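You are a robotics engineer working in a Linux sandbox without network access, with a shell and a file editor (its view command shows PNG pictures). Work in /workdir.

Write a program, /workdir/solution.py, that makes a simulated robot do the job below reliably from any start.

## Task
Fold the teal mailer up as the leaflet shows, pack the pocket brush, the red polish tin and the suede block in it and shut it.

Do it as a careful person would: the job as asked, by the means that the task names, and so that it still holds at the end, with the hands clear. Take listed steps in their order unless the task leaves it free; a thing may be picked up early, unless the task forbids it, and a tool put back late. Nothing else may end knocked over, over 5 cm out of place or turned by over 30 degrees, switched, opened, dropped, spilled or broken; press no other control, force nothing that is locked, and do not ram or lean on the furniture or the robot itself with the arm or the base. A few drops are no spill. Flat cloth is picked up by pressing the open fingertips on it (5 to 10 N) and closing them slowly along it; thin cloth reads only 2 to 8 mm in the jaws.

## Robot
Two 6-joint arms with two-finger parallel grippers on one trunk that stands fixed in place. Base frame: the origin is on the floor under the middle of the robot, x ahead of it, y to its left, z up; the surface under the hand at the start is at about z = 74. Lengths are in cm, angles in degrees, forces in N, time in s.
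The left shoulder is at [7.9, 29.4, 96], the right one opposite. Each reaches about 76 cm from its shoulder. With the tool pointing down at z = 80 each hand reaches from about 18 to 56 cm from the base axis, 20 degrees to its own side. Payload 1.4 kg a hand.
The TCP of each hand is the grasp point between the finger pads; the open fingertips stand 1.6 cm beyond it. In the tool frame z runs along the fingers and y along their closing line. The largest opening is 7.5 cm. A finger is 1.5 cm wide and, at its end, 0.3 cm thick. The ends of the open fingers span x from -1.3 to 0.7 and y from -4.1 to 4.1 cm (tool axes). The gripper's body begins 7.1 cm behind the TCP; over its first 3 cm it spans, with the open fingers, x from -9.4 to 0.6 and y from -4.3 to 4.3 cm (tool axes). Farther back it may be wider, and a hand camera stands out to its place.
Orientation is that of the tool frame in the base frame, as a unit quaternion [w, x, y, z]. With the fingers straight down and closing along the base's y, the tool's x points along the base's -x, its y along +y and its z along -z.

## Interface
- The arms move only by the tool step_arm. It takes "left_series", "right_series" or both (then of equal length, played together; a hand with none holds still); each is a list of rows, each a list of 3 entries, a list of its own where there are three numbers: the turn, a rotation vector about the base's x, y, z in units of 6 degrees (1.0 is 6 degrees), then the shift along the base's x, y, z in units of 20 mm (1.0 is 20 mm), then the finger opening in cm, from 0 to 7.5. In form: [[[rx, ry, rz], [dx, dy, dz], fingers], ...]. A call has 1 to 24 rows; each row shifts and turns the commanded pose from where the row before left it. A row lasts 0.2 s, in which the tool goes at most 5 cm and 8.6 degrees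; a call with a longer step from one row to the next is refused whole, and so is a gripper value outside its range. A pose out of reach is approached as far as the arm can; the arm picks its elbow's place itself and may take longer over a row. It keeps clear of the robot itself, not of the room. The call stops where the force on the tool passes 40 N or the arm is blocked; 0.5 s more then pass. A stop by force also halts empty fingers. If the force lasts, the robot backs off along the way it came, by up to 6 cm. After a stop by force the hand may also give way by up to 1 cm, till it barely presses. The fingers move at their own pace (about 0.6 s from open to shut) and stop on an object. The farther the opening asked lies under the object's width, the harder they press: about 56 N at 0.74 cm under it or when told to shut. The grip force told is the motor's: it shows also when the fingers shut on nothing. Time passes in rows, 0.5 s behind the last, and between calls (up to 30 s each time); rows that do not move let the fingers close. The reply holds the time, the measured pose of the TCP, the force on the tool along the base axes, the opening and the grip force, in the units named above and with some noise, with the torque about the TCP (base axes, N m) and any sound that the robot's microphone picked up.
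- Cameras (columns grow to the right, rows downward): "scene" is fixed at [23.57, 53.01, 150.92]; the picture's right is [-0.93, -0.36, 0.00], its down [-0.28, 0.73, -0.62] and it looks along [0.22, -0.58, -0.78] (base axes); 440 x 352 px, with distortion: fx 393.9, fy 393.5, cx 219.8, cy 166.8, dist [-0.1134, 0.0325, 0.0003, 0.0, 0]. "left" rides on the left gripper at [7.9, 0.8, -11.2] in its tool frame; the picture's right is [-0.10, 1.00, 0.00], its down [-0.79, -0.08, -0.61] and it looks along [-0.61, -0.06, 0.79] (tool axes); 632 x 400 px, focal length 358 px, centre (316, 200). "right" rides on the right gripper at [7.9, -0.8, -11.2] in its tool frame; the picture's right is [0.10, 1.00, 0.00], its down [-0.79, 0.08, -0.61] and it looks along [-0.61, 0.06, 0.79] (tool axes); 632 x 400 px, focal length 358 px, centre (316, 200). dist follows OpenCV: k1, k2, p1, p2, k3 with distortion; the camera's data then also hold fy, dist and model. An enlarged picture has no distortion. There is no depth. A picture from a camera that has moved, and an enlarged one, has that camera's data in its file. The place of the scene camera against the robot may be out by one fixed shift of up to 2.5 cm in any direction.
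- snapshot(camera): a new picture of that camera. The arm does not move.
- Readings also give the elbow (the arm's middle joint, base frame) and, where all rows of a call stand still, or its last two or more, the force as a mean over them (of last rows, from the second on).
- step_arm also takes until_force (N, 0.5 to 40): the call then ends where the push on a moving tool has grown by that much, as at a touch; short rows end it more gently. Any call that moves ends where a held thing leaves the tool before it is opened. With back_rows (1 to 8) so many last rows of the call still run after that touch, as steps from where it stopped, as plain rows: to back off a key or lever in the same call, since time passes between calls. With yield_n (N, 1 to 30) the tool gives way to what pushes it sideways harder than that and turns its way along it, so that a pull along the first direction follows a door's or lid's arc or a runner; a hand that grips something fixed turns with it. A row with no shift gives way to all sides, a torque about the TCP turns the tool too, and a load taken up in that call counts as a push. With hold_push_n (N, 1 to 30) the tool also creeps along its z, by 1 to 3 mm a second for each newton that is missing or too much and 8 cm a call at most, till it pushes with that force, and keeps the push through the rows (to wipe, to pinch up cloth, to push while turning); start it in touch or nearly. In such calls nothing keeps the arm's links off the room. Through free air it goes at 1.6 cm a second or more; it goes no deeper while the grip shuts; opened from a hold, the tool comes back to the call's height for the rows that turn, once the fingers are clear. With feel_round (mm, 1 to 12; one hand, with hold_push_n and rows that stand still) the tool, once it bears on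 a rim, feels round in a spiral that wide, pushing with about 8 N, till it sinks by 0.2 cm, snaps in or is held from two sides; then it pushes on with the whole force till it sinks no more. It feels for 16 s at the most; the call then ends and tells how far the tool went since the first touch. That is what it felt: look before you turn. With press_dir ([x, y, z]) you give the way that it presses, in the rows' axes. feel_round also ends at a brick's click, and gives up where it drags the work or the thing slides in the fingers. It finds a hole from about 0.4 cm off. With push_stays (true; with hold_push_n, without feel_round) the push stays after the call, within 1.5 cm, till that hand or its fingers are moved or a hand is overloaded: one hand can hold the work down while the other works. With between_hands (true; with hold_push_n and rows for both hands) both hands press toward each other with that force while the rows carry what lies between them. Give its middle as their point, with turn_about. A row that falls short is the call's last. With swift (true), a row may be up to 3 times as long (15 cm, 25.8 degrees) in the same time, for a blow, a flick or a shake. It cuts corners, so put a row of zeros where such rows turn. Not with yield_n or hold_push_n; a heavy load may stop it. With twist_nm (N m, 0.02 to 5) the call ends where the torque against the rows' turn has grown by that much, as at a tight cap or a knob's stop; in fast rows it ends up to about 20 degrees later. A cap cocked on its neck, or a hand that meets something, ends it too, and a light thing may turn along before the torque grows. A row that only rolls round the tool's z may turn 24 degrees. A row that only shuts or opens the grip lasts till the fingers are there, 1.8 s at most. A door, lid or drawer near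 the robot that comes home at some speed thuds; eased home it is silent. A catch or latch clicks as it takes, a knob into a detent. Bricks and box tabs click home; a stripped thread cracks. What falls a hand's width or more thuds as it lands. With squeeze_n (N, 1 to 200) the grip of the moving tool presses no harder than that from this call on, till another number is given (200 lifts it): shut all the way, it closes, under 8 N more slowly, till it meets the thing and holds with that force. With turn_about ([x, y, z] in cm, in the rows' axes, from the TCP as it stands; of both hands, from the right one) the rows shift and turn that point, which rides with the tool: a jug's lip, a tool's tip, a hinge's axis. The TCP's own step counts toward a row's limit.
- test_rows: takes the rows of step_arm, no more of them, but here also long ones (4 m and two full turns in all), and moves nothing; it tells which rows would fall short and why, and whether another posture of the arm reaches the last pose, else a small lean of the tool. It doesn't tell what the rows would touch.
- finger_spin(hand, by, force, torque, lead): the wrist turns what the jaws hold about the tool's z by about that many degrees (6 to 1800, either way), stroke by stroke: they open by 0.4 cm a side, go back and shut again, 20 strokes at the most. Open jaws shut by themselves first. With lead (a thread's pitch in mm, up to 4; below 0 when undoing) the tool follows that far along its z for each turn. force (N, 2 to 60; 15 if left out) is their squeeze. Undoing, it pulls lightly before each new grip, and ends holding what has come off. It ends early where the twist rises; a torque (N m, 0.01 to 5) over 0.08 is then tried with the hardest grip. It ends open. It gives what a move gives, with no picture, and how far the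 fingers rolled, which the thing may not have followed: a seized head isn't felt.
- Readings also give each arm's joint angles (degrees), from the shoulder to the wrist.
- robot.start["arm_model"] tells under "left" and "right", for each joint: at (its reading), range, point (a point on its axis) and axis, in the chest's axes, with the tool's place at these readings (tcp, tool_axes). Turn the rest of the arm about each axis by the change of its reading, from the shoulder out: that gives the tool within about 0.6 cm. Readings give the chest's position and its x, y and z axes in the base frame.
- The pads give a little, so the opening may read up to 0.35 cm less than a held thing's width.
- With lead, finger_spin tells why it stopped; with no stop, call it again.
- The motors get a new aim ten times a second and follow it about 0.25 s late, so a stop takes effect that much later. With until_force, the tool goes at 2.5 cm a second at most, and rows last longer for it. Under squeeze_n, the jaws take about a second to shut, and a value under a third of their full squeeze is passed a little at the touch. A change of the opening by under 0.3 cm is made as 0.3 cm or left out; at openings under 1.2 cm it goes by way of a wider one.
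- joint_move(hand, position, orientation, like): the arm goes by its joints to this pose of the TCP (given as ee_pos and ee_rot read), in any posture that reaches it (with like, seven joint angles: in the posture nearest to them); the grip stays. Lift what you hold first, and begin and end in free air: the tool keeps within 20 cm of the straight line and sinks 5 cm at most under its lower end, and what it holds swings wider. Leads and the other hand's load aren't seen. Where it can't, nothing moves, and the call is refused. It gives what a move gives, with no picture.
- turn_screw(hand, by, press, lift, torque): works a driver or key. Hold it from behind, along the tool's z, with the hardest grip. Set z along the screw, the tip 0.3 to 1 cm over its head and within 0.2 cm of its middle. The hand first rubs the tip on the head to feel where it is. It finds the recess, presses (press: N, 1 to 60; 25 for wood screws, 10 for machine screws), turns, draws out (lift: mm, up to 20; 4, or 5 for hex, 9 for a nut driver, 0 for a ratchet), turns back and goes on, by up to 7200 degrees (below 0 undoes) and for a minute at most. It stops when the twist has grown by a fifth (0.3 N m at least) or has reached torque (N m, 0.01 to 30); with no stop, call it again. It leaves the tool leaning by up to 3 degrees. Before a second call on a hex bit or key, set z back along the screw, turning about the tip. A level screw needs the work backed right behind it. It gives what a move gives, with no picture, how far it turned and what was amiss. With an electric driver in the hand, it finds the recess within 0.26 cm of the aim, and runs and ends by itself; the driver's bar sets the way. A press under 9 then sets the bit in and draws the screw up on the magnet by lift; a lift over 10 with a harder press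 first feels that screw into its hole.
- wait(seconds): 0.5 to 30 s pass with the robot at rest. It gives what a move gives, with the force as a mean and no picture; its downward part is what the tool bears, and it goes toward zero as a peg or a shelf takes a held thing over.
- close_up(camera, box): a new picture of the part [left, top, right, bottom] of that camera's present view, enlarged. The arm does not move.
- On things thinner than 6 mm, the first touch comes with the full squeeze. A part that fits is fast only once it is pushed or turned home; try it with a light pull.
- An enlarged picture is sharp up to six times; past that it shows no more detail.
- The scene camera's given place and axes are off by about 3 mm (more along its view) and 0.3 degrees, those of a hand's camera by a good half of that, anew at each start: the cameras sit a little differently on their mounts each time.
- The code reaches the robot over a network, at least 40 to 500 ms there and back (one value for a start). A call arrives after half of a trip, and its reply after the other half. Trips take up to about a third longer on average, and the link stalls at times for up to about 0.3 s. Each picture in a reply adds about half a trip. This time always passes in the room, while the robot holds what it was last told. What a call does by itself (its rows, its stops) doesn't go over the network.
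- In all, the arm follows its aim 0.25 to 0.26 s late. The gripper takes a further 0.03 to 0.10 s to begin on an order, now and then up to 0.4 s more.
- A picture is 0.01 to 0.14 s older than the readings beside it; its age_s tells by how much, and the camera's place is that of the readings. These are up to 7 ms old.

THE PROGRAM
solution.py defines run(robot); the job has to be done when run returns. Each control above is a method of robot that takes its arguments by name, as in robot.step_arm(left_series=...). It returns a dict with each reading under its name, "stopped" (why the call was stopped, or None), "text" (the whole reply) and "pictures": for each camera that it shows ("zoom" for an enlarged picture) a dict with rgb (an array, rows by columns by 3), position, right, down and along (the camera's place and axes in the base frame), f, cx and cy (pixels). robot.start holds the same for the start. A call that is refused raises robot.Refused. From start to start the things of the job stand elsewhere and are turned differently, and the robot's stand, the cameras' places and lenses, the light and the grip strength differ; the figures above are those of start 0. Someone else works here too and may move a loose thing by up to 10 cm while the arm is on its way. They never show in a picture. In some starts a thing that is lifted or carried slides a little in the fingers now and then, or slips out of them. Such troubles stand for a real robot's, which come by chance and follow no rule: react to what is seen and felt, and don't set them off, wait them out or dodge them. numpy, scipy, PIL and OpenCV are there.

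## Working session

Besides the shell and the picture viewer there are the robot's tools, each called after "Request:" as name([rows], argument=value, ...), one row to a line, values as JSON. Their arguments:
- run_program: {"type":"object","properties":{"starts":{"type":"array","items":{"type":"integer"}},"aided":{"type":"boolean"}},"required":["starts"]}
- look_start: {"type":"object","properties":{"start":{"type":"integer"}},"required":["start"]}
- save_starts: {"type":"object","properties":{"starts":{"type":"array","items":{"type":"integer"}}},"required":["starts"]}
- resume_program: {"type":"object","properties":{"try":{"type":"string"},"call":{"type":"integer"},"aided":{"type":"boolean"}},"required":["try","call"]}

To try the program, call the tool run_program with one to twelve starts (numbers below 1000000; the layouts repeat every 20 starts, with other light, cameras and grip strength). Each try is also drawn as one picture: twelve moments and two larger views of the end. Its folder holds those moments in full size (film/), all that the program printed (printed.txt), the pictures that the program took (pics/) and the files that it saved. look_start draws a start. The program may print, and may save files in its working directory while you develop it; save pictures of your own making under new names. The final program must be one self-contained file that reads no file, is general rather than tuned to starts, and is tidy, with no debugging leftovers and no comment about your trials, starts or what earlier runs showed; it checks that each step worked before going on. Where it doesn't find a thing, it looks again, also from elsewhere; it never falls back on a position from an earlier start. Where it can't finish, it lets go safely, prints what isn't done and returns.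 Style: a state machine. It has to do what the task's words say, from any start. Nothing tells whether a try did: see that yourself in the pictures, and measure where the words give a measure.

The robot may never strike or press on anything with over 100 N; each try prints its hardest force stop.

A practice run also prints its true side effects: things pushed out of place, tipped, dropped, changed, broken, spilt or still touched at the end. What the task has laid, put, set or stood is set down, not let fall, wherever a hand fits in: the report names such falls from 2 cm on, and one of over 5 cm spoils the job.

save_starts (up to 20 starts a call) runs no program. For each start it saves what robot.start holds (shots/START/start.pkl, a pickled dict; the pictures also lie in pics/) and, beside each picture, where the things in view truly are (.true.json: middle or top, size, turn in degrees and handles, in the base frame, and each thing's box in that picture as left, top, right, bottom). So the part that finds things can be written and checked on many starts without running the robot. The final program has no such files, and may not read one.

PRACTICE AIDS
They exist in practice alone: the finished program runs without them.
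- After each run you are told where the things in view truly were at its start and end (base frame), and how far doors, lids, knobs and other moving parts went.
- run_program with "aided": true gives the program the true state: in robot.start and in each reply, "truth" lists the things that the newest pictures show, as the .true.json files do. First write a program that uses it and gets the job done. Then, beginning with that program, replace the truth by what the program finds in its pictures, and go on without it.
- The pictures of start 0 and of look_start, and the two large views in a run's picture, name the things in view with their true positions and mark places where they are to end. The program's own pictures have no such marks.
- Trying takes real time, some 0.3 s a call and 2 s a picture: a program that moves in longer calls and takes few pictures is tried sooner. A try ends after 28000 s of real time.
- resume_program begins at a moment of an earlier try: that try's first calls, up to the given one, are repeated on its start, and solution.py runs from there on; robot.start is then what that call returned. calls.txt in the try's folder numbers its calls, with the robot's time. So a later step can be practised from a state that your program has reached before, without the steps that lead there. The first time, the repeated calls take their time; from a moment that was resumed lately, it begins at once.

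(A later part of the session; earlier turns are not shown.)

Request:
run_program(starts=[20,24,25,29,33,34,35,36,37,38,39,21], aided=true)

```text
start 20: the program ran to its end; ended at 1311 s after 558 calls; force stops 0; side effects: none; picture: runs/089_start20/film.png
truly, at the start (base frame, cm): teal mailer middle [34.1, 3.6, 74.1], turned -84.0 degrees; pocket brush middle [56.4, 25.4, 75.0], turned -64.0 degrees; teal mailer inside top [34.5, 3.7, 74.2], turned -84.0 degrees; red polish tin middle [49.7, -10.9, 74.9], turned -119.0 degrees; suede block middle [40.3, -20.6, 74.9], turned -17.0 degrees; teal mailer right inner wall middle [35.8, -12.6, 74.1], turned to -0.0 degrees (shut 90.0, open 0.0); teal mailer right wall top middle [35.5, -9.8, 74.1], turned to -0.0 degrees (shut 90.0, open 0.0); teal mailer right front ear middle [27.9, -7.0, 74.1], turned to -0.0 degrees (shut 90.0, open 0.0); teal mailer right outer wall middle [35.2, -7.0, 74.1], turned to -0.0 degrees (shut 90.0, open 0.0); teal mailer left wall top middle [32.7, 17.1, 74.1], turned to -0.0 degrees (shut 90.0, open 0.0); teal mailer left outer wall middle [33.0, 14.3, 74.1], turned to -0.0 degrees (shut 90.0, open 0.0); teal mailer left inner wall middle [32.4, 19.8, 74.1], turned to -0.0 degrees (shut 90.0, open 0.0); teal mailer left front ear middle [25.8, 12.7, 74.1], turned to -0.0 degrees (shut 90.0, open 0.0); teal mailer left back ear middle [40.3, 14.3, 74.1], turned to 0.0 degrees (shut 90.0, open 0.0); teal mailer right back ear middle [42.4, -5.5, 74.1], turned to 0.0 degrees (shut 90.0, open 0.0); teal mailer front wall middle [26.7, 2.9, 74.1], turned to 0.0 degrees (shut 90.0, open 0.0)
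truly, at the end (base frame, cm): teal mailer middle [43.5, 0.7, 74.1], turned -95.0 degrees; teal mailer left wall top middle [44.2, 8.6, 79.3], turned to 91.5 degrees (shut 90.0, open 0.0); teal mailer right wall top middle [42.8, -7.1, 79.3], turned to 91.2 degrees (shut 90.0, open 0.0); teal mailer left outer wall middle [44.2, 8.8, 76.7], turned to 89.5 degrees (shut 90.0, open 0.0); teal mailer left lid wing middle [44.0, 7.9, 77.5], turned to 91.2 degrees (shut 90.0, open 0.0); teal mailer right outer wall middle [42.8, -7.4, 76.7], turned to 89.5 degrees (shut 90.0, open 0.0); teal mailer right inner wall middle [42.9, -6.9, 76.8], turned to 88.0 degrees (shut 90.0, open 0.0); teal mailer right lid wing middle [42.8, -6.3, 77.5], turned to 95.7 degrees (shut 90.0, open 0.0); teal mailer tuck flap middle [38.9, 1.1, 77.2], turned to 91.7 degrees (shut 90.0, open 0.0); teal mailer front wall middle [38.7, 1.1, 76.7], turned to 89.4 degrees (shut 90.0, open 0.0); teal mailer lid middle [43.5, 0.7, 79.4], turned to 87.8 degrees (shut 90.0, open 0.0); teal mailer back wall middle [48.3, 0.3, 76.7], turned to 91.0 degrees (shut 90.0, open 0.0)
truly, parts that move: teal mailer right inner wall turns from 90 (shut) to 0 (open) degrees: -0 at the start, -0 to 108.4 on the way, 88 at the end; teal mailer right wall top turns from 90 (shut) to 0 (open) degrees: -0 at the start, -0.2 to 103.4 on the way, 91.2 at the end; teal mailer right front ear turns from 90 (shut) to 0 (open) degrees: -0 at the start, -0 to 169.2 on the way, 89.4 at the end; teal mailer right outer wall turns from 90 (shut) to 0 (open) degrees: -0 at the start, -0 to 90.5 on the way, 89.5 at the end; teal mailer left wall top turns from 90 (shut) to 0 (open) degrees: -0 at the start, -0 to 103.6 on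 the way, 91.5 at the end; teal mailer left outer wall turns from 90 (shut) to 0 (open) degrees: -0 at the start, -0 to 90.5 on the way, 89.5 at the end; teal mailer left inner wall turns from 90 (shut) to 0 (open) degrees: -0 at the start, -0 to 107.6 on the way, 87.7 at the end; teal mailer left front ear turns from 90 (shut) to 0 (open) degrees: -0 at the start, -0 to 170.7 on the way, 89.4 at the end

start 24: the program ran to its end; ended at 1010 s after 542 calls; force stops 0; side effects: none; picture: runs/089_start24/film.png
truly, at the start (base frame, cm): teal mailer middle [47.2, 13.2, 74.1], turned -113.0 degrees; pocket brush middle [64.8, 30.8, 75.0], turned -81.0 degrees; teal mailer inside top [47.6, 13.0, 74.2], turned -113.0 degrees; red polish tin middle [62.8, -3.9, 74.9], turned -29.0 degrees; suede block middle [70.9, -20.6, 74.9], turned 25.0 degrees; teal mailer front wall middle [40.4, 16.1, 74.1], turned to 0.0 degrees (shut 90.0, open 0.0); teal mailer left front ear middle [44.4, 25.2, 74.1], turned to -0.0 degrees (shut 90.0, open 0.0); teal mailer right front ear middle [36.6, 6.9, 74.1], turned to -0.0 degrees (shut 90.0, open 0.0); teal mailer left outer wall middle [51.4, 23.0, 74.1], turned to -0.0 degrees (shut 90.0, open 0.0); teal mailer left wall top middle [52.5, 25.6, 74.1], turned to -0.0 degrees (shut 90.0, open 0.0); teal mailer right outer wall middle [43.0, 3.3, 74.1], turned to -0.0 degrees (shut 90.0, open 0.0); teal mailer left inner wall middle [53.6, 28.2, 74.1], turned to -0.0 degrees (shut 90.0, open 0.0); teal mailer right wall top middle [41.9, 0.7, 74.1], turned to -0.0 degrees (shut 90.0, open 0.0); teal mailer back wall middle [54.1, 10.3, 74.1], turned to -0.0 degrees (shut 90.0, open 0.0); teal mailer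 left back ear middle [57.8, 19.5, 74.1], turned to 0.0 degrees (shut 90.0, open 0.0); teal mailer right inner wall middle [40.9, -1.8, 74.1], turned to -0.0 degrees (shut 90.0, open 0.0)
truly, at the end (base frame, cm): teal mailer right wall top middle [44.0, -8.1, 79.3], turned to 94.5 degrees (shut 90.0, open 0.0); teal mailer right outer wall middle [44.0, -8.3, 76.7], turned to 89.5 degrees (shut 90.0, open 0.0); teal mailer left wall top middle [45.0, 7.6, 79.3], turned to 94.8 degrees (shut 90.0, open 0.0); teal mailer right inner wall middle [44.0, -7.8, 76.7], turned to 84.6 degrees (shut 90.0, open 0.0); teal mailer right lid wing middle [44.0, -7.2, 77.2], turned to 97.9 degrees (shut 90.0, open 0.0); teal mailer left outer wall middle [45.0, 7.8, 76.7], turned to 89.5 degrees (shut 90.0, open 0.0); teal mailer left lid wing middle [44.9, 7.0, 77.2], turned to 89.5 degrees (shut 90.0, open 0.0); teal mailer left inner wall middle [45.0, 7.3, 76.7], turned to 84.3 degrees (shut 90.0, open 0.0); teal mailer lid middle [44.5, -0.3, 79.1], turned to 91.0 degrees (shut 90.0, open 0.0); teal mailer front wall middle [39.6, 0.0, 76.7], turned to 89.0 degrees (shut 90.0, open 0.0); teal mailer tuck flap middle [39.8, 0.0, 76.6], turned to 88.5 degrees (shut 90.0, open 0.0); teal mailer back wall middle [49.3, -0.6, 76.7], turned to 91.5 degrees (shut 90.0, open 0.0)
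truly, parts that move: teal mailer front wall turns from 90 (shut) to 0 (open) degrees: 0 at the start, 0 to 90.4 on the way, 89 at the end; teal mailer left front ear turns from 90 (shut) to 0 (open) degrees: -0 at the start, -0 to 167.3 on the way, 89.4 at the end; teal mailer right front ear turns from 90 (shut) to 0 (open) degrees: -0 at the start, -0 to 168.5 on the way, 89.4 at the end; teal mailer left outer wall turns from 90 (shut) to 0 (open) degrees: -0 at the start, -0 to 90.5 on the way, 89.5 at the end; teal mailer left wall top turns from 90 (shut) to 0 (open) degrees: -0 at the start, -0.1 to 103.4 on the way, 94.8 at the end; teal mailer right outer wall turns from 90 (shut) to 0 (open) degrees: -0 at the start, -0 to 90.5 on the way, 89.5 at the end; teal mailer left inner wall turns from 90 (shut) to 0 (open) degrees: -0 at the start, -0 to 107.6 on the way, 84.3 at the end; teal mailer right wall top turns from 90 (shut) to 0 (open) degrees: -0 at the start, -0 to 103.6 on the way, 94.5 at the end

start 25: the program ran to its end; ended at 1245 s after 544 calls; force stops 0; side effects: none; picture: runs/089_start25/film.png
truly, at the start (base frame, cm): teal mailer middle [45.9, 37.7, 74.1], turned -50.0 degrees; pocket brush middle [52.7, -6.2, 75.0], turned 30.0 degrees; teal mailer inside top [46.2, 37.9, 74.2], turned -50.0 degrees; red polish tin middle [40.6, -10.0, 74.9], turned 143.0 degrees; suede block middle [39.2, -21.5, 74.9], turned 146.0 degrees; teal mailer front wall middle [40.3, 32.9, 74.1], turned to 0.0 degrees (shut 90.0, open 0.0); teal mailer left front ear middle [34.0, 40.6, 74.1], turned to -0.0 degrees (shut 90.0, open 0.0); teal mailer right front ear middle [46.7, 25.4, 74.1], turned to -0.0 degrees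 (shut 90.0, open 0.0); teal mailer left outer wall middle [39.1, 45.9, 74.1], turned to -0.0 degrees (shut 90.0, open 0.0); teal mailer right outer wall middle [52.8, 29.5, 74.1], turned to -0.0 degrees (shut 90.0, open 0.0); teal mailer left wall top middle [37.3, 48.1, 74.1], turned to -0.0 degrees (shut 90.0, open 0.0); teal mailer right wall top middle [54.6, 27.3, 74.1], turned to -0.0 degrees (shut 90.0, open 0.0); teal mailer left inner wall middle [35.5, 50.2, 74.1], turned to -0.0 degrees (shut 90.0, open 0.0); teal mailer right inner wall middle [56.4, 25.2, 74.1], turned to -0.0 degrees (shut 90.0, open 0.0); teal mailer back wall middle [51.7, 42.5, 74.1], turned to -0.0 degrees (shut 90.0, open 0.0); teal mailer left back ear middle [45.2, 50.0, 74.1], turned to 0.0 degrees (shut 90.0, open 0.0)
truly, at the end (base frame, cm): teal mailer left wall top middle [43.1, 8.1, 79.3], turned to 93.3 degrees (shut 90.0, open 0.0); teal mailer right wall top middle [43.6, -7.6, 79.3], turned to 94.7 degrees (shut 90.0, open 0.0); teal mailer left outer wall middle [43.1, 8.3, 76.7], turned to 89.5 degrees (shut 90.0, open 0.0); teal mailer left lid wing middle [43.1, 7.5, 77.3], turned to 90.4 degrees (shut 90.0, open 0.0); teal mailer right outer wall middle [43.6, -7.9, 76.7], turned to 89.5 degrees (shut 90.0, open 0.0); teal mailer right inner wall middle [43.6, -7.4, 76.7], turned to 84.5 degrees (shut 90.0, open 0.0); teal mailer right lid wing middle [43.5, -6.9, 77.3], turned to 94.9 degrees (shut 90.0, open 0.0); teal mailer lid middle [43.3, 0.2, 79.2], turned to 90.3 degrees (shut 90.0, open 0.0); teal mailer tuck flap middle [38.7, 0.1, 76.8], turned to 89.3 degrees (shut 90.0, open 0.0); teal mailer front wall middle [38.5, 0.1, 76.7], turned to 89.3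 degrees (shut 90.0, open 0.0); teal mailer back wall middle [48.1, 0.4, 76.7], turned to 91.1 degrees (shut 90.0, open 0.0)
truly, parts that move: teal mailer front wall turns from 90 (shut) to 0 (open) degrees: 0 at the start, -0.2 to 90.8 on the way, 89.3 at the end; teal mailer left front ear turns from 90 (shut) to 0 (open) degrees: -0 at the start, -0 to 168.4 on the way, 89.4 at the end; teal mailer right front ear turns from 90 (shut) to 0 (open) degrees: -0 at the start, -0 to 167.5 on the way, 89.4 at the end; teal mailer left outer wall turns from 90 (shut) to 0 (open) degrees: -0 at the start, -0 to 90.4 on the way, 89.5 at the end; teal mailer right outer wall turns from 90 (shut) to 0 (open) degrees: -0 at the start, -0 to 90.5 on the way, 89.5 at the end; teal mailer left wall top turns from 90 (shut) to 0 (open) degrees: -0 at the start, -0.5 to 96.9 on the way, 93.3 at the end; teal mailer right wall top turns from 90 (shut) to 0 (open) degrees: -0 at the start, -0 to 103.4 on the way, 94.7 at the end; teal mailer left inner wall turns from 90 (shut) to 0 (open) degrees: -0 at the start, -0.5 to 108.6 on the way, 85.9 at the end

start 29: the program ran to its end; ended at 989 s after 506 calls; force stops 0; side effects: none; picture: runs/089_start29/film.png
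truly, at the start (base frame, cm): teal mailer middle [41.1, -4.5, 74.1], turned -112.0 degrees; pocket brush middle [53.4, 19.4, 75.0], turned -10.0 degrees; teal mailer inside top [41.5, -4.6, 74.2], turned -112.0 degrees; red polish tin middle [65.1, -39.6, 74.9], turned 12.0 degrees; suede block middle [43.8, -28.6, 74.9], turned 52.0 degrees; teal mailer front wall middle [34.3, -1.7, 74.1], turned to 0.0 degrees (shut 90.0, open 0.0); teal mailer left front ear middle [38.2, 7.5, 74.1], turned to -0.0 degrees (shut 90.0, open 0.0); teal mailer right front ear middle [30.6, -10.9, 74.1], turned to -0.0 degrees (shut 90.0, open 0.0); teal mailer left outer wall middle [45.2, 5.4, 74.1], turned to -0.0 degrees (shut 90.0, open 0.0); teal mailer left wall top middle [46.3, 8.0, 74.1], turned to -0.0 degrees (shut 90.0, open 0.0); teal mailer right inner wall middle [34.9, -19.5, 74.1], turned to -0.0 degrees (shut 90.0, open 0.0); teal mailer right wall top middle [36.0, -17.0, 74.1], turned to -0.0 degrees (shut 90.0, open 0.0); teal mailer left inner wall middle [47.3, 10.6, 74.1], turned to -0.0 degrees (shut 90.0, open 0.0); teal mailer right outer wall middle [37.0, -14.4, 74.1], turned to -0.0 degrees (shut 90.0, open 0.0); teal mailer right back ear middle [44.1, -16.4, 74.1], turned to 0.0 degrees (shut 90.0, open 0.0); teal mailer back wall middle [48.0, -7.3, 74.1], turned to -0.0 degrees (shut 90.0, open 0.0)
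truly, at the end (base frame, cm): teal mailer right wall top middle [43.0, -8.6, 79.3], turned to 90.8 degrees (shut 90.0, open 0.0); teal mailer left wall top middle [43.8, 7.1, 79.3], turned to 94.9 degrees (shut 90.0, open 0.0); teal mailer right outer wall middle [43.0, -8.8, 76.7], turned to 89.5 degrees (shut 90.0, open 0.0); teal mailer right inner wall middle [43.1, -8.3, 76.8], turned to 88.4 degrees (shut 90.0, open 0.0); teal mailer right lid wing middle [43.0, -7.7, 77.2], turned to 97.4 degrees (shut 90.0, open 0.0); teal mailer left outer wall middle [43.8, 7.3, 76.7], turned to 89.5 degrees (shut 90.0, open 0.0); teal mailer left lid wing middle [43.7, 6.5, 77.2], turned to 89.6 degrees (shut 90.0, open 0.0); teal mailer lid middle [43.4, -0.7, 79.1], turned to 91.0 degrees (shut 90.0, open 0.0); teal mailer front wall middle [38.5, -0.5, 76.7], turned to 89.3 degrees (shut 90.0, open 0.0); teal mailer tuck flap middle [38.7, -0.5, 76.6], turned to 88.5 degrees (shut 90.0, open 0.0); teal mailer back wall middle [48.2, -1.0, 76.7], turned to 91.1 degrees (shut 90.0, open 0.0)
truly, parts that move: teal mailer front wall turns from 90 (shut) to 0 (open) degrees: 0 at the start, 0 to 90.9 on the way, 89.3 at the end; teal mailer left front ear turns from 90 (shut) to 0 (open) degrees: -0 at the start, -0.1 to 164.2 on the way, 89.4 at the end; teal mailer right front ear turns from 90 (shut) to 0 (open) degrees: -0 at the start, -0 to 171.4 on the way, 89.4 at the end; teal mailer left outer wall turns from 90 (shut) to 0 (open) degrees: -0 at the start, -0 to 90.5 on the way, 89.5 at the end; teal mailer left wall top turns from 90 (shut) to 0 (open) degrees: -0 at the start, -0 to 103.6 on the way, 94.9 at the end; teal mailer right inner wall turns from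 90 (shut) to 0 (open) degrees: -0 at the start, -0 to 108.2 on the way, 88.4 at the end; teal mailer right wall top turns from 90 (shut) to 0 (open) degrees: -0 at the start, -0 to 91.9 on the way, 90.8 at the end; teal mailer left inner wall turns from 90 (shut) to 0 (open) degrees: -0 at the start, -0 to 107.2 on the way, 84.3 at the end

start 33: the program ran to its end; ended at 1134 s after 567 calls; force stops 0; side effects: none; picture: runs/089_start33/film.png
truly, at the start (base frame, cm): teal mailer middle [30.7, 7.0, 74.1], turned -61.0 degrees; pocket brush middle [50.5, 29.2, 75.0], turned 169.0 degrees; teal mailer inside top [31.1, 7.2, 74.2], turned -61.0 degrees; red polish tin middle [36.4, -29.1, 74.9], turned -56.0 degrees; suede block middle [53.6, -37.4, 74.9], turned -2.0 degrees; teal mailer left outer wall middle [25.6, 16.4, 74.1], turned to -0.0 degrees (shut 90.0, open 0.0); teal mailer back wall middle [37.3, 10.6, 74.1], turned to -0.0 degrees (shut 90.0, open 0.0); teal mailer left back ear middle [32.4, 19.2, 74.1], turned to 0.0 degrees (shut 90.0, open 0.0); teal mailer right front ear middle [29.1, -5.2, 74.1], turned to -0.0 degrees (shut 90.0, open 0.0); teal mailer left wall top middle [24.3, 18.9, 74.1], turned to -0.0 degrees (shut 90.0, open 0.0); teal mailer front wall middle [24.2, 3.5, 74.1], turned to 0.0 degrees (shut 90.0, open 0.0); teal mailer left front ear middle [19.6, 12.3, 74.1], turned to -0.0 degrees (shut 90.0, open 0.0); teal mailer right inner wall middle [38.5, -7.3, 74.1], turned to -0.0 degrees (shut 90.0, open 0.0); teal mailer left inner wall middle [23.0, 21.3, 74.1], turned to -0.0 degrees (shut 90.0, open 0.0); teal mailer right wall top middle [37.2, -4.9, 74.1], turned to -0.0 degrees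 (shut 90.0, open 0.0); teal mailer lid middle [43.7, 14.1, 74.1], turned to -0.0 degrees (shut 90.0, open 0.0)
truly, at the end (base frame, cm): teal mailer middle [43.1, -0.1, 74.1], turned -91.0 degrees; teal mailer right wall top middle [42.9, -8.0, 79.3], turned to 95.5 degrees (shut 90.0, open 0.0); teal mailer left wall top middle [43.2, 7.8, 79.3], turned to 93.4 degrees (shut 90.0, open 0.0); teal mailer right outer wall middle [42.9, -8.2, 76.7], turned to 89.5 degrees (shut 90.0, open 0.0); teal mailer right inner wall middle [42.9, -7.7, 76.7], turned to 83.7 degrees (shut 90.0, open 0.0); teal mailer left outer wall middle [43.2, 8.0, 76.7], turned to 89.5 degrees (shut 90.0, open 0.0); teal mailer right lid wing middle [42.9, -7.1, 77.2], turned to 97.8 degrees (shut 90.0, open 0.0); teal mailer left lid wing middle [43.2, 7.2, 77.2], turned to 88.8 degrees (shut 90.0, open 0.0); teal mailer left inner wall middle [43.2, 7.5, 76.7], turned to 85.8 degrees (shut 90.0, open 0.0); teal mailer lid middle [43.1, -0.1, 79.1], turned to 91.2 degrees (shut 90.0, open 0.0); teal mailer front wall middle [38.2, 0.0, 76.7], turned to 89.2 degrees (shut 90.0, open 0.0); teal mailer tuck flap middle [38.4, 0.0, 76.6], turned to 88.3 degrees (shut 90.0, open 0.0); teal mailer back wall middle [47.9, -0.2, 76.7], turned to 91.3 degrees (shut 90.0, open 0.0)
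truly, parts that move: teal mailer left outer wall turns from 90 (shut) to 0 (open) degrees: -0 at the start, -0 to 90.4 on the way, 89.5 at the end; teal mailer back wall turns from 90 (shut) to 0 (open) degrees: -0 at the start, -0.1 to 169 on the way, 91.3 at the end; teal mailer left back ear turns from 90 (shut) to 0 (open) degrees: 0 at the start, -68.7 to 170 on the way, 89.4 at the end; teal mailer right front ear turns from 90 (shut) to 0 (open) degrees: -0 at the start, -0 to 166.9 on the way, 89.4 at the end; teal mailer left wall top turns from 90 (shut) to 0 (open) degrees: -0 at the start, -0.1 to 101 on the way, 93.4 at the end; teal mailer front wall turns from 90 (shut) to 0 (open) degrees: 0 at the start, 0 to 91 on the way, 89.2 at the end; teal mailer left front ear turns from 90 (shut) to 0 (open) degrees: -0 at the start, -0 to 172 on the way, 89.4 at the end; teal mailer right inner wall turns from 90 (shut) to 0 (open) degrees: -0 at the start, -0.1 to 107 on the way, 83.7 at the end

start 34: the program ran to its end; ended at 1187 s after 567 calls; force stops 0; side effects: none; picture: runs/089_start34/film.png
truly, at the start (base frame, cm): teal mailer middle [39.6, 2.9, 74.1], turned -59.0 degrees; pocket brush middle [49.5, 29.1, 75.0], turned -73.0 degrees; teal mailer inside top [39.9, 3.1, 74.2], turned -59.0 degrees; red polish tin middle [39.0, -32.2, 74.9], turned -148.0 degrees; suede block middle [58.1, -18.2, 74.9], turned -126.0 degrees; teal mailer left outer wall middle [34.0, 12.1, 74.1], turned to -0.0 degrees (shut 90.0, open 0.0); teal mailer left wall top middle [32.5, 14.5, 74.1], turned to -0.0 degrees (shut 90.0, open 0.0); teal mailer left front ear middle [28.2, 7.6, 74.1], turned to -0.0 degrees (shut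 90.0, open 0.0); teal mailer left inner wall middle [31.1, 16.8, 74.1], turned to -0.0 degrees (shut 90.0, open 0.0); teal mailer left back ear middle [40.6, 15.2, 74.1], turned to 0.0 degrees (shut 90.0, open 0.0); teal mailer right front ear middle [38.5, -9.3, 74.1], turned to -0.0 degrees (shut 90.0, open 0.0); teal mailer front wall middle [33.2, -0.9, 74.1], turned to 0.0 degrees (shut 90.0, open 0.0); teal mailer back wall middle [45.9, 6.8, 74.1], turned to -0.0 degrees (shut 90.0, open 0.0); teal mailer left lid wing middle [47.6, 18.5, 74.1], turned to 0.0 degrees (shut 90.0, open 0.0); teal mailer right outer wall middle [45.1, -6.2, 74.1], turned to -0.0 degrees (shut 90.0, open 0.0); teal mailer right wall top middle [46.6, -8.6, 74.1], turned to -0.0 degrees (shut 90.0, open 0.0)
truly, at the end (base frame, cm): teal mailer left wall top middle [42.9, 8.9, 79.3], turned to 88.3 degrees (shut 90.0, open 0.0); teal mailer right wall top middle [43.0, -6.8, 79.3], turned to 95.3 degrees (shut 90.0, open 0.0); teal mailer left outer wall middle [42.9, 9.2, 76.7], turned to 89.5 degrees (shut 90.0, open 0.0); teal mailer left lid wing middle [42.8, 8.3, 77.2], turned to 90.9 degrees (shut 90.0, open 0.0); teal mailer right outer wall middle [43.0, -7.1, 76.7], turned to 89.5 degrees (shut 90.0, open 0.0); teal mailer right inner wall middle [43.0, -6.5, 76.7], turned to 83.9 degrees (shut 90.0, open 0.0); teal mailer right lid wing middle [42.9, -6.0, 77.2], turned to 96.8 degrees (shut 90.0, open 0.0); teal mailer lid middle [42.9, 1.0, 79.1], turned to 91.4 degrees (shut 90.0, open 0.0); teal mailer front wall middle [38.0, 1.0, 76.7], turned to 89.4 degrees (shut 90.0, open 0.0); teal mailer tuck flap middle [38.2, 1.0, 76.6], turned to 88.1 degrees (shut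 90.0, open 0.0); teal mailer back wall middle [47.7, 1.1, 76.7], turned to 91.1 degrees (shut 90.0, open 0.0)
truly, parts that move: teal mailer left outer wall turns from 90 (shut) to 0 (open) degrees: -0 at the start, -0 to 90.4 on the way, 89.5 at the end; teal mailer left wall top turns from 90 (shut) to 0 (open) degrees: -0 at the start, -0 to 90.5 on the way, 88.3 at the end; teal mailer left front ear turns from 90 (shut) to 0 (open) degrees: -0 at the start, -0 to 168.8 on the way, 89.4 at the end; teal mailer left inner wall turns from 90 (shut) to 0 (open) degrees: -0 at the start, -0 to 106.4 on the way, 90.9 at the end; teal mailer left back ear turns from 90 (shut) to 0 (open) degrees: 0 at the start, -54.4 to 166.2 on the way, 89.4 at the end; teal mailer right front ear turns from 90 (shut) to 0 (open) degrees: -0 at the start, -0 to 171.3 on the way, 89.4 at the end; teal mailer front wall turns from 90 (shut) to 0 (open) degrees: 0 at the start, 0 to 90.5 on the way, 89.4 at the end; teal mailer back wall turns from 90 (shut) to 0 (open) degrees: -0 at the start, -0.1 to 165.9 on the way, 91.1 at the end

start 35: the program ran to its end; ended at 105 s after 86 calls; force stops 0; side effects: none; picture: runs/089_start35/film.png
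truly, at the start (base frame, cm): teal mailer middle [28.8, 16.2, 74.1], turned -67.0 degrees; pocket brush middle [41.8, 24.8, 75.2], turned -42.0 degrees; teal mailer inside top [29.1, 16.3, 74.2], turned -67.0 degrees; red polish tin middle [40.1, -27.6, 74.9], turned 58.0 degrees; suede block middle [27.5, -27.5, 74.9], turned 34.0 degrees; teal mailer back wall middle [35.6, 19.1, 74.1], turned to -0.0 degrees (shut 90.0, open 0.0); teal mailer right back ear middle [39.3, 9.9, 74.1], turned to 0.0 degrees (shut 90.0, open 0.0); teal mailer lid middle [42.4, 21.9, 74.1], turned to -0.0 degrees (shut 90.0, open 0.0); teal mailer right lid wing middle [46.1, 13.5, 74.1], turned to 0.0 degrees (shut 90.0, open 0.0); teal mailer right outer wall middle [32.9, 6.3, 74.1], turned to -0.0 degrees (shut 90.0, open 0.0); teal mailer left back ear middle [31.6, 28.2, 74.1], turned to 0.0 degrees (shut 90.0, open 0.0); teal mailer right wall top middle [34.0, 3.7, 74.1], turned to -0.0 degrees (shut 90.0, open 0.0); teal mailer left lid wing middle [38.9, 30.4, 74.1], turned to 0.0 degrees (shut 90.0, open 0.0); teal mailer front wall middle [21.9, 13.3, 74.1], turned to -0.0 degrees (shut 90.0, open 0.0); teal mailer left outer wall middle [24.6, 26.0, 74.1], turned to 0.0 degrees (shut 90.0, open 0.0); teal mailer tuck flap middle [48.8, 24.7, 74.1], turned to 0.0 degrees (shut 90.0, open 0.0)
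truly, at the end (base frame, cm): teal mailer middle [28.8, 16.2, 74.1], turned -67.0 degrees; pocket brush middle [41.8, 24.8, 75.2], turned -42.0 degrees; teal mailer inside top [29.1, 16.3, 74.2], turned -67.0 degrees; red polish tin middle [40.1, -27.6, 74.9], turned 58.0 degrees; suede block middle [27.5, -27.5, 74.9], turned 34.0 degrees; teal mailer left back ear middle [31.6, 28.2, 74.1], turned to 0.0 degrees (shut 90.0, open 0.0); teal mailer left lid wing middle [38.9, 30.4, 74.1], turned to 0.0 degrees (shut 90.0, open 0.0); teal mailer left inner wall middle [22.4, 31.2, 74.1], turned to 0.0 degrees (shut 90.0, open 0.0); teal mailer left wall top middle [23.5, 28.6, 74.1], turned to 0.0 degrees (shut 90.0, open 0.0); teal mailer left outer wall middle [24.6, 26.0, 74.1], turned to 0.0 degrees (shut 90.0, open 0.0); teal mailer back wall middle [35.6, 19.1, 74.1], turned to -0.0 degrees (shut 90.0, open 0.0); teal mailer lid middle [42.4, 21.9, 74.1], turned to -0.0 degrees (shut 90.0, open 0.0); teal mailer left front ear middle [18.2, 22.5, 74.1], turned to -0.0 degrees (shut 90.0, open 0.0); teal mailer tuck flap middle [48.8, 24.7, 74.1], turned to 0.0 degrees (shut 90.0, open 0.0); teal mailer front wall middle [21.9, 13.3, 74.1], turned to -0.0 degrees (shut 90.0, open 0.0); teal mailer right lid wing middle [46.1, 13.5, 74.1], turned to 0.0 degrees (shut 90.0, open 0.0)
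truly, parts that move: teal mailer back wall turns from 90 (shut) to 0 (open) degrees: -0 at the start, -0 to -0 on the way, -0 at the end; teal mailer right back ear turns from 90 (shut) to 0 (open) degrees: 0 at the start, 0 to 0 on the way, 0 at the end; teal mailer lid turns from 90 (shut) to 0 (open) degrees: -0 at the start, -0 to -0 on the way, -0 at the end; teal mailer right lid wing turns from 90 (shut) to 0 (open) degrees: 0 at the start, 0 to 0 on the way, 0 at the end; teal mailer right outer wall turns from 90 (shut) to 0 (open) degrees: -0 at the start, -0 to -0 on the way, -0 at the end; teal mailer left back ear turns from 90 (shut) to 0 (open) degrees: 0 at the start, 0 to 0 on the way, 0 at the end; teal mailer right wall top turns from 90 (shut) to 0 (open) degrees: -0 at the start, -0 to -0 on the way, -0 at the end; teal mailer left lid wing turns from 90 (shut) to 0 (open) degrees: 0 at the start, 0 to 0 on the way, 0 at the end

start 36: the program ran to its end; ended at 1022 s after 527 calls; force stops 0; side effects: none; picture: runs/089_start36/film.png
truly, at the start (base frame, cm): teal mailer middle [46.5, -1.5, 74.1], turned -115.0 degrees; pocket brush middle [55.4, 25.7, 75.0], turned -135.0 degrees; teal mailer inside top [46.8, -1.7, 74.2], turned -115.0 degrees; red polish tin middle [58.9, -22.5, 74.9], turned 151.0 degrees; suede block middle [46.4, -28.3, 74.9], turned 141.0 degrees; teal mailer left front ear middle [44.1, 10.6, 74.1], turned to -0.0 degrees (shut 90.0, open 0.0); teal mailer front wall middle [39.8, 1.6, 74.1], turned to 0.0 degrees (shut 90.0, open 0.0); teal mailer right front ear middle [35.6, -7.4, 74.1], turned to -0.0 degrees (shut 90.0, open 0.0); teal mailer left outer wall middle [51.0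, 8.1, 74.1], turned to -0.0 degrees (shut 90.0, open 0.0); teal mailer left wall top middle [52.3, 10.7, 74.1], turned to -0.0 degrees (shut 90.0, open 0.0); teal mailer left inner wall middle [53.4, 13.2, 74.1], turned to -0.0 degrees (shut 90.0, open 0.0); teal mailer right outer wall middle [41.9, -11.2, 74.1], turned to -0.0 degrees (shut 90.0, open 0.0); teal mailer left back ear middle [57.3, 4.3, 74.1], turned to 0.0 degrees (shut 90.0, open 0.0); teal mailer right wall top middle [40.7, -13.8, 74.1], turned to -0.0 degrees (shut 90.0, open 0.0); teal mailer back wall middle [53.2, -4.7, 74.1], turned to -0.0 degrees (shut 90.0, open 0.0); teal mailer right inner wall middle [39.5, -16.3, 74.1], turned to -0.0 degrees (shut 90.0, open 0.0)
truly, at the end (base frame, cm): teal mailer right wall top middle [44.3, -8.7, 79.3], turned to 91.1 degrees (shut 90.0, open 0.0); teal mailer left wall top middle [44.2, 7.1, 79.3], turned to 92.9 degrees (shut 90.0, open 0.0); teal mailer right outer wall middle [44.3, -8.9, 76.7], turned to 89.5 degrees (shut 90.0, open 0.0); teal mailer right inner wall middle [44.3, -8.4, 76.8], turned to 88.1 degrees (shut 90.0, open 0.0); teal mailer right lid wing middle [44.2, -7.8, 77.2], turned to 97.9 degrees (shut 90.0, open 0.0); teal mailer left outer wall middle [44.2, 7.3, 76.7], turned to 89.5 degrees (shut 90.0, open 0.0); teal mailer left lid wing middle [44.2, 6.4, 77.2], turned to 90.9 degrees (shut 90.0, open 0.0); teal mailer front wall middle [39.4, -0.8, 76.7], turned to 89.3 degrees (shut 90.0, open 0.0); teal mailer tuck flap middle [39.6, -0.8, 76.6], turned to 88.2 degrees (shut 90.0, open 0.0); teal mailer lid middle [44.3, -0.8, 79.1], turned to 91.3 degrees (shut 90.0, open 0.0); teal mailer back wall middle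 [49.0, -0.8, 76.7], turned to 91.2 degrees (shut 90.0, open 0.0)
truly, parts that move: teal mailer left front ear turns from 90 (shut) to 0 (open) degrees: -0 at the start, -0 to 164.9 on the way, 89.4 at the end; teal mailer front wall turns from 90 (shut) to 0 (open) degrees: 0 at the start, 0 to 91 on the way, 89.3 at the end; teal mailer right front ear turns from 90 (shut) to 0 (open) degrees: -0 at the start, -0 to 170.5 on the way, 89.4 at the end; teal mailer left outer wall turns from 90 (shut) to 0 (open) degrees: -0 at the start, -0 to 90.5 on the way, 89.5 at the end; teal mailer left wall top turns from 90 (shut) to 0 (open) degrees: -0 at the start, -0 to 103.5 on the way, 92.9 at the end; teal mailer left inner wall turns from 90 (shut) to 0 (open) degrees: -0 at the start, -0 to 107.1 on the way, 86.3 at the end; teal mailer right outer wall turns from 90 (shut) to 0 (open) degrees: -0 at the start, -0 to 90.4 on the way, 89.5 at the end; teal mailer left back ear turns from 90 (shut) to 0 (open) degrees: 0 at the start, -64.5 to 172 on the way, 89.4 at the end

start 37: the program ran to its end; ended at 924 s after 394 calls; force stops 0; side effects: none; picture: runs/089_start37/film.png
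truly, at the start (base frame, cm): teal mailer middle [39.2, -1.1, 74.1], turned 106.0 degrees; pocket brush middle [40.6, 28.8, 75.0], turned -20.0 degrees; teal mailer inside top [38.8, -1.2, 74.2], turned 106.0 degrees; red polish tin middle [34.2, -28.9, 74.9], turned 92.0 degrees; suede block middle [45.6, -26.2, 74.9], turned -125.0 degrees; teal mailer right back ear middle [29.4, 6.4, 74.1], turned to 0.0 degrees (shut 90.0, open 0.0); teal mailer right lid wing middle [22.3, 3.5, 74.1], turned to 0.0 degrees (shut 90.0, open 0.0); teal mailer back wall middle [32.0, -3.2, 74.1], turned to -0.0 degrees (shut 90.0, open 0.0); teal mailer lid middle [25.0, -5.2, 74.1], turned to -0.0 degrees (shut 90.0, open 0.0); teal mailer right outer wall middle [36.2, 9.1, 74.1], turned to -0.0 degrees (shut 90.0, open 0.0); teal mailer right wall top middle [35.4, 11.9, 74.1], turned to -0.0 degrees (shut 90.0, open 0.0); teal mailer left lid wing middle [27.4, -14.1, 74.1], turned to 0.0 degrees (shut 90.0, open 0.0); teal mailer left back ear middle [34.9, -12.7, 74.1], turned to 0.0 degrees (shut 90.0, open 0.0); teal mailer right inner wall middle [34.6, 14.5, 74.1], turned to -0.0 degrees (shut 90.0, open 0.0); teal mailer left inner wall middle [43.7, -16.8, 74.1], turned to -0.0 degrees (shut 90.0, open 0.0); teal mailer left wall top middle [42.9, -14.1, 74.1], turned to -0.0 degrees (shut 90.0, open 0.0)
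truly, at the end (base frame, cm): teal mailer middle [43.3, -0.3, 74.1], turned -89.0 degrees; pocket brush middle [40.7, 38.1, 75.0], turned -90.0 degrees; teal mailer inside top [43.7, -0.3, 74.2], turned -89.0 degrees; red polish tin middle [35.3, -40.3, 74.9], turned 170.0 degrees; suede block middle [47.5, -37.1, 74.9], turned -90.0 degrees; teal mailer right wall top middle [43.4, -11.6, 78.4], turned to 40.7 degrees (shut 90.0, open 0.0); teal mailer right inner wall middle [43.4, -9.2, 79.4], turned to 69.7 degrees (shut 90.0, open 0.0); teal mailer left front ear middle [38.5, 7.6, 77.3], turned to 87.5 degrees (shut 90.0, open 0.0); teal mailer right front ear middle [38.7, -8.3, 77.3], turned to 86.6 degrees (shut 90.0, open 0.0); teal mailer left lid wing middle [49.8, 9.0, 84.0], turned to 0.1 degrees (shut 90.0, open 0.0); teal mailer right lid wing middle [50.1, -9.3, 84.0], turned to -0.3 degrees (shut 90.0, open 0.0); teal mailer right outer wall middle [43.4, -10.0, 76.1], turned to 51.4 degrees (shut 90.0, open 0.0); teal mailer left outer wall middle [43.2, 10.4, 74.1], turned to 0.6 degrees (shut 90.0, open 0.0); teal mailer left back ear middle [46.4, 7.7, 76.9], turned to 88.3 degrees (shut 90.0, open 0.0); teal mailer tuck flap middle [51.2, -0.2, 90.8], turned to 0.1 degrees (shut 90.0, open 0.0); teal mailer front wall middle [36.8, -0.3, 76.1], turned to 51.5 degrees (shut 90.0, open 0.0)
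truly, parts that move: teal mailer right back ear turns from 90 (shut) to 0 (open) degrees: 0 at the start, -55.9 to 172 on the way, 89.5 at the end; teal mailer right lid wing turns from 90 (shut) to 0 (open) degrees: 0 at the start, -1.1 to 0.1 on the way, -0.3 at the end; teal mailer back wall turns from 90 (shut) to 0 (open) degrees: -0 at the start, -0 to 165.9 on the way, 80.1 at the end; teal mailer lid turns from 90 (shut) to 0 (open) degrees: -0 at the start, -1.1 to 4.8 on the way, -0.8 at the end; teal mailer right outer wall turns from 90 (shut) to 0 (open) degrees: -0 at the start, -0 to 90.2 on the way, 51.4 at the end; teal mailer right wall top turns from 90 (shut) to 0 (open) degrees: -0 at the start, -0 to 75.5 on the way, 40.7 at the end; teal mailer left lid wing turns from 90 (shut) to 0 (open) degrees: 0 at the start, 0 to 0.1 on the way, 0.1 at the end; teal mailer left back ear turns from 90 (shut) to 0 (open) degrees: 0 at the start, -55.9 to 170.4 on the way, 88.3 at the end

start 38: the program ran to its end; ended at 753 s after 355 calls; force stops 0; side effects: none; picture: runs/089_start38/film.png
truly, at the start (base frame, cm): teal mailer middle [44.0, -8.5, 74.1], turned -55.0 degrees; pocket brush middle [39.2, 34.0, 75.0], turned -141.0 degrees; teal mailer inside top [44.3, -8.3, 74.2], turned -55.0 degrees; red polish tin middle [59.6, -31.8, 74.9], turned 62.0 degrees; suede block middle [59.2, -13.0, 75.0], turned 78.0 degrees; teal mailer left inner wall middle [34.7, 4.9, 74.1], turned to -0.0 degrees (shut 90.0, open 0.0); teal mailer left wall top middle [36.3, 2.6, 74.1], turned to -0.0 degrees (shut 90.0, open 0.0); teal mailer left outer wall middle [37.9, 0.3, 74.1], turned to -0.0 degrees (shut 90.0, open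 0.0); teal mailer front wall middle [37.9, -12.7, 74.1], turned to -0.0 degrees (shut 90.0, open 0.0); teal mailer left back ear middle [44.3, 3.8, 74.1], turned to 0.0 degrees (shut 90.0, open 0.0); teal mailer left front ear middle [32.3, -4.5, 74.1], turned to -0.0 degrees (shut 90.0, open 0.0); teal mailer right front ear middle [43.6, -20.8, 74.1], turned to -0.0 degrees (shut 90.0, open 0.0); teal mailer left lid wing middle [51.0, 7.5, 74.1], turned to 0.0 degrees (shut 90.0, open 0.0); teal mailer right outer wall middle [50.0, -17.3, 74.1], turned to 0.0 degrees (shut 90.0, open 0.0); teal mailer right wall top middle [51.7, -19.6, 74.1], turned to 0.0 degrees (shut 90.0, open 0.0); teal mailer right inner wall middle [53.2, -21.9, 74.1], turned to 0.0 degrees (shut 90.0, open 0.0)
truly, at the end (base frame, cm): teal mailer middle [43.1, -0.2, 74.1], turned -91.0 degrees; teal mailer inside top [43.5, -0.2, 74.2], turned -91.0 degrees; red polish tin middle [59.6, -31.8, 74.9], turned 62.0 degrees; suede block middle [47.6, -37.2, 74.9], turned 89.0 degrees; teal mailer right inner wall middle [42.9, -16.5, 74.2], turned to 0.2 degrees (shut 90.0, open 0.0); teal mailer right wall top middle [42.9, -13.7, 74.2], turned to -0.0 degrees (shut 90.0, open 0.0); teal mailer left inner wall middle [43.2, 8.8, 79.5], turned to 73.8 degrees (shut 90.0, open 0.0); teal mailer left front ear middle [38.4, 7.9, 77.3], turned to 84.3 degrees (shut 90.0, open 0.0); teal mailer right front ear middle [38.2, -8.1, 77.3], turned to 87.1 degrees (shut 90.0, open 0.0); teal mailer right lid wing middle [49.3, -9.4, 84.1], turned to 0.2 degrees (shut 90.0, open 0.0); teal mailer left lid wing middle [49.6, 8.9, 84.0], turned to -0.7 degrees (shut 90.0, open 0.0); teal mailer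 left outer wall middle [43.2, 9.5, 76.2], turned to 51.6 degrees (shut 90.0, open 0.0); teal mailer right outer wall middle [43.0, -10.9, 74.1], turned to 0.6 degrees (shut 90.0, open 0.0); teal mailer right back ear middle [46.1, -8.3, 76.8], turned to 84.7 degrees (shut 90.0, open 0.0); teal mailer left back ear middle [46.3, 7.6, 76.8], turned to 89.6 degrees (shut 90.0, open 0.0); teal mailer tuck flap middle [50.5, -0.3, 90.9], turned to 0.2 degrees (shut 90.0, open 0.0)
truly, parts that move: teal mailer left inner wall turns from 90 (shut) to 0 (open) degrees: -0 at the start, -0 to 123.8 on the way, 73.8 at the end; teal mailer left wall top turns from 90 (shut) to 0 (open) degrees: -0 at the start, -0 to 66.9 on the way, 35.6 at the end; teal mailer left outer wall turns from 90 (shut) to 0 (open) degrees: -0 at the start, -0 to 90.4 on the way, 51.6 at the end; teal mailer front wall turns from 90 (shut) to 0 (open) degrees: -0 at the start, -0 to 90.9 on the way, 50.6 at the end; teal mailer left back ear turns from 90 (shut) to 0 (open) degrees: 0 at the start, -62.4 to 172 on the way, 89.6 at the end; teal mailer left front ear turns from 90 (shut) to 0 (open) degrees: -0 at the start, -0 to 164.6 on the way, 84.3 at the end; teal mailer right front ear turns from 90 (shut) to 0 (open) degrees: -0 at the start, -0 to 170.3 on the way, 87.1 at the end; teal mailer left lid wing turns from 90 (shut) to 0 (open) degrees: 0 at the start, -0.8 to 0.6 on the way, -0.7 at the end

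start 39: the program ran to its end; ended at 830 s after 429 calls; force stops 0; side effects: none; picture: runs/089_start39/film.png
truly, at the start (base frame, cm): teal mailer middle [34.8, 20.3, 74.1], turned -125.0 degrees; pocket brush middle [61.3, 28.5, 75.0], turned 155.0 degrees; teal mailer inside top [35.1, 20.0, 74.2], turned -125.0 degrees; red polish tin middle [32.7, -30.7, 74.9], turned 1.0 degrees; suede block middle [49.4, -18.1, 74.9], turned 114.0 degrees; teal mailer back wall middle [40.9, 16.0, 74.1], turned to -0.0 degrees (shut 90.0, open 0.0); teal mailer front wall middle [28.7, 24.5, 74.1], turned to 0.0 degrees (shut 90.0, open 0.0); teal mailer right outer wall middle [28.7, 11.5, 74.1], turned to -0.0 degrees (shut 90.0, open 0.0); teal mailer right back ear middle [35.1, 8.0, 74.1], turned to 0.0 degrees (shut 90.0, open 0.0); teal mailer left outer wall middle [40.9, 29.0, 74.1], turned to -0.0 degrees (shut 90.0, open 0.0); teal mailer right front ear middle [23.1, 16.3, 74.1], turned to -0.0 degrees (shut 90.0, open 0.0); teal mailer right wall top middle [27.1, 9.1, 74.1], turned to -0.0 degrees (shut 90.0, open 0.0); teal mailer left back ear middle [46.4, 24.3, 74.1], turned to 0.0 degrees (shut 90.0, open 0.0); teal mailer left front ear middle [34.5, 32.6, 74.1], turned to -0.0 degrees (shut 90.0, open 0.0); teal mailer lid middle [46.9, 11.8, 74.1], turned to -0.0 degrees (shut 90.0, open 0.0); teal mailer left wall top middle [42.5, 31.4, 74.1], turned to -0.0 degrees (shut 90.0, open 0.0)
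truly, at the end (base frame, cm): teal mailer middle [43.5, -0.3, 74.1], turned -90.0 degrees; pocket brush middle [44.1, 4.5, 75.2], turned 90.0 degrees; teal mailer inside top [43.9, -0.3, 74.2], turned -90.0 degrees; red polish tin middle [25.9, -25.8, 74.9], turned 0.0 degrees; suede block middle [58.7, -31.0, 74.9], turned 89.0 degrees; teal mailer right front ear middle [40.7, -8.1, 76.6], turned to 89.4 degrees (shut 90.0, open 0.0); teal mailer right wall top middle [43.5, -8.1, 79.3], turned to 93.2 degrees (shut 90.0, open 0.0); teal mailer right outer wall middle [43.5, -8.4, 76.7], turned to 89.5 degrees (shut 90.0, open 0.0); teal mailer right inner wall middle [43.5, -7.9, 76.7], turned to 86.0 degrees (shut 90.0, open 0.0); teal mailer right lid wing middle [48.5, -9.4, 84.2], turned to 0.8 degrees (shut 90.0, open 0.0); teal mailer right back ear middle [46.3, -8.1, 76.6], turned to 89.4 degrees (shut 90.0, open 0.0); teal mailer front wall middle [38.6, -0.3, 76.7], turned to 89.3 degrees (shut 90.0, open 0.0); teal mailer left lid wing middle [48.5, 8.9, 84.2], turned to -0.9 degrees (shut 90.0, open 0.0); teal mailer left wall top middle [43.5, 7.6, 79.3], turned to 96.1 degrees (shut 90.0, open 0.0); teal mailer left outer wall middle [43.5, 7.8, 76.7], turned to 89.5 degrees (shut 90.0, open 0.0); teal mailer left inner wall middle [43.5, 7.3, 76.7], turned to 83.1 degrees (shut 90.0, open 0.0)
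truly, parts that move: teal mailer back wall turns from 90 (shut) to 0 (open) degrees: -0 at the start, -0 to 166.6 on the way, 89.2 at the end; teal mailer front wall turns from 90 (shut) to 0 (open) degrees: 0 at the start, 0 to 91 on the way, 89.3 at the end; teal mailer right outer wall turns from 90 (shut) to 0 (open) degrees: -0 at the start, -0 to 90.5 on the way, 89.5 at the end; teal mailer right back ear turns from 90 (shut) to 0 (open) degrees: 0 at the start, -55.7 to 170 on the way, 89.4 at the end; teal mailer left outer wall turns from 90 (shut) to 0 (open) degrees: -0 at the start, -0 to 90.5 on the way, 89.5 at the end; teal mailer right front ear turns from 90 (shut) to 0 (open) degrees: -0 at the start, -0 to 166.2 on the way, 89.4 at the end; teal mailer right wall top turns from 90 (shut) to 0 (open) degrees: -0 at the start, -13.5 to 103.2 on the way, 93.2 at the end; teal mailer left back ear turns from 90 (shut) to 0 (open) degrees: 0 at the start, -55.6 to 171.4 on the way, 89.4 at the end

start 21: the program ran to its end; ended at 899 s after 470 calls; force stops 0; side effects: none; picture: runs/089_start21/film.png
truly, at the start (base frame, cm): teal mailer middle [43.2, -2.6, 74.1], turned -100.0 degrees; pocket brush middle [62.7, 31.4, 75.0], turned 105.0 degrees; teal mailer inside top [43.6, -2.7, 74.2], turned -100.0 degrees; red polish tin middle [57.3, -35.2, 74.9], turned -175.0 degrees; suede block middle [68.3, -20.0, 74.9], turned -95.0 degrees; teal mailer left front ear middle [37.8, 8.4, 74.1], turned to -0.0 degrees (shut 90.0, open 0.0); teal mailer front wall middle [35.9, -1.3, 74.1], turned to 0.0 degrees (shut 90.0, open 0.0); teal mailer left wall top middle [45.6, 10.7, 74.1], turned to -0.0 degrees (shut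 90.0, open 0.0); teal mailer left outer wall middle [45.1, 7.9, 74.1], turned to -0.0 degrees (shut 90.0, open 0.0); teal mailer left inner wall middle [46.1, 13.4, 74.1], turned to -0.0 degrees (shut 90.0, open 0.0); teal mailer right front ear middle [34.2, -11.1, 74.1], turned to -0.0 degrees (shut 90.0, open 0.0); teal mailer right inner wall middle [40.3, -18.7, 74.1], turned to -0.0 degrees (shut 90.0, open 0.0); teal mailer right wall top middle [40.8, -16.0, 74.1], turned to -0.0 degrees (shut 90.0, open 0.0); teal mailer right outer wall middle [41.3, -13.2, 74.1], turned to -0.0 degrees (shut 90.0, open 0.0); teal mailer left back ear middle [52.1, 5.8, 74.1], turned to 0.0 degrees (shut 90.0, open 0.0); teal mailer right back ear middle [48.6, -13.7, 74.1], turned to 0.0 degrees (shut 90.0, open 0.0)
truly, at the end (base frame, cm): teal mailer left wall top middle [45.1, 8.9, 79.3], turned to 89.1 degrees (shut 90.0, open 0.0); teal mailer right wall top middle [44.1, -6.8, 79.3], turned to 92.0 degrees (shut 90.0, open 0.0); teal mailer left outer wall middle [45.1, 9.1, 76.7], turned to 89.5 degrees (shut 90.0, open 0.0); teal mailer left lid wing middle [45.0, 8.3, 77.2], turned to 88.8 degrees (shut 90.0, open 0.0); teal mailer right outer wall middle [44.1, -7.1, 76.7], turned to 89.5 degrees (shut 90.0, open 0.0); teal mailer right inner wall middle [44.1, -6.6, 76.8], turned to 87.2 degrees (shut 90.0, open 0.0); teal mailer right lid wing middle [44.1, -6.0, 77.2], turned to 97.1 degrees (shut 90.0, open 0.0); teal mailer front wall middle [39.7, 1.3, 76.7], turned to 89.5 degrees (shut 90.0, open 0.0); teal mailer tuck flap middle [39.9, 1.3, 76.6], turned to 88.0 degrees (shut 90.0, open 0.0); teal mailer lid middle [44.6, 1.0, 79.1], turned to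 91.5 degrees (shut 90.0, open 0.0); teal mailer back wall middle [49.4, 0.7, 76.7], turned to 91.0 degrees (shut 90.0, open 0.0)
truly, parts that move: teal mailer left front ear turns from 90 (shut) to 0 (open) degrees: -0 at the start, -0 to 166.3 on the way, 89.4 at the end; teal mailer front wall turns from 90 (shut) to 0 (open) degrees: 0 at the start, 0 to 90.6 on the way, 89.5 at the end; teal mailer left wall top turns from 90 (shut) to 0 (open) degrees: -0 at the start, -0 to 103.2 on the way, 89.1 at the end; teal mailer left outer wall turns from 90 (shut) to 0 (open) degrees: -0 at the start, -0 to 90.5 on the way, 89.5 at the end; teal mailer left inner wall turns from 90 (shut) to 0 (open) degrees: -0 at the start, -0 to 108.1 on the way, 90.1 at the end; teal mailer right front ear turns from 90 (shut) to 0 (open) degrees: -0 at the start, -0 to 167.6 on the way, 89.4 at the end; teal mailer right inner wall turns from 90 (shut) to 0 (open) degrees: -0 at the start, -0 to 107 on the way, 87.2 at the end; teal mailer right wall top turns from 90 (shut) to 0 (open) degrees: -0 at the start, -0 to 103.1 on the way, 92 at the end
```

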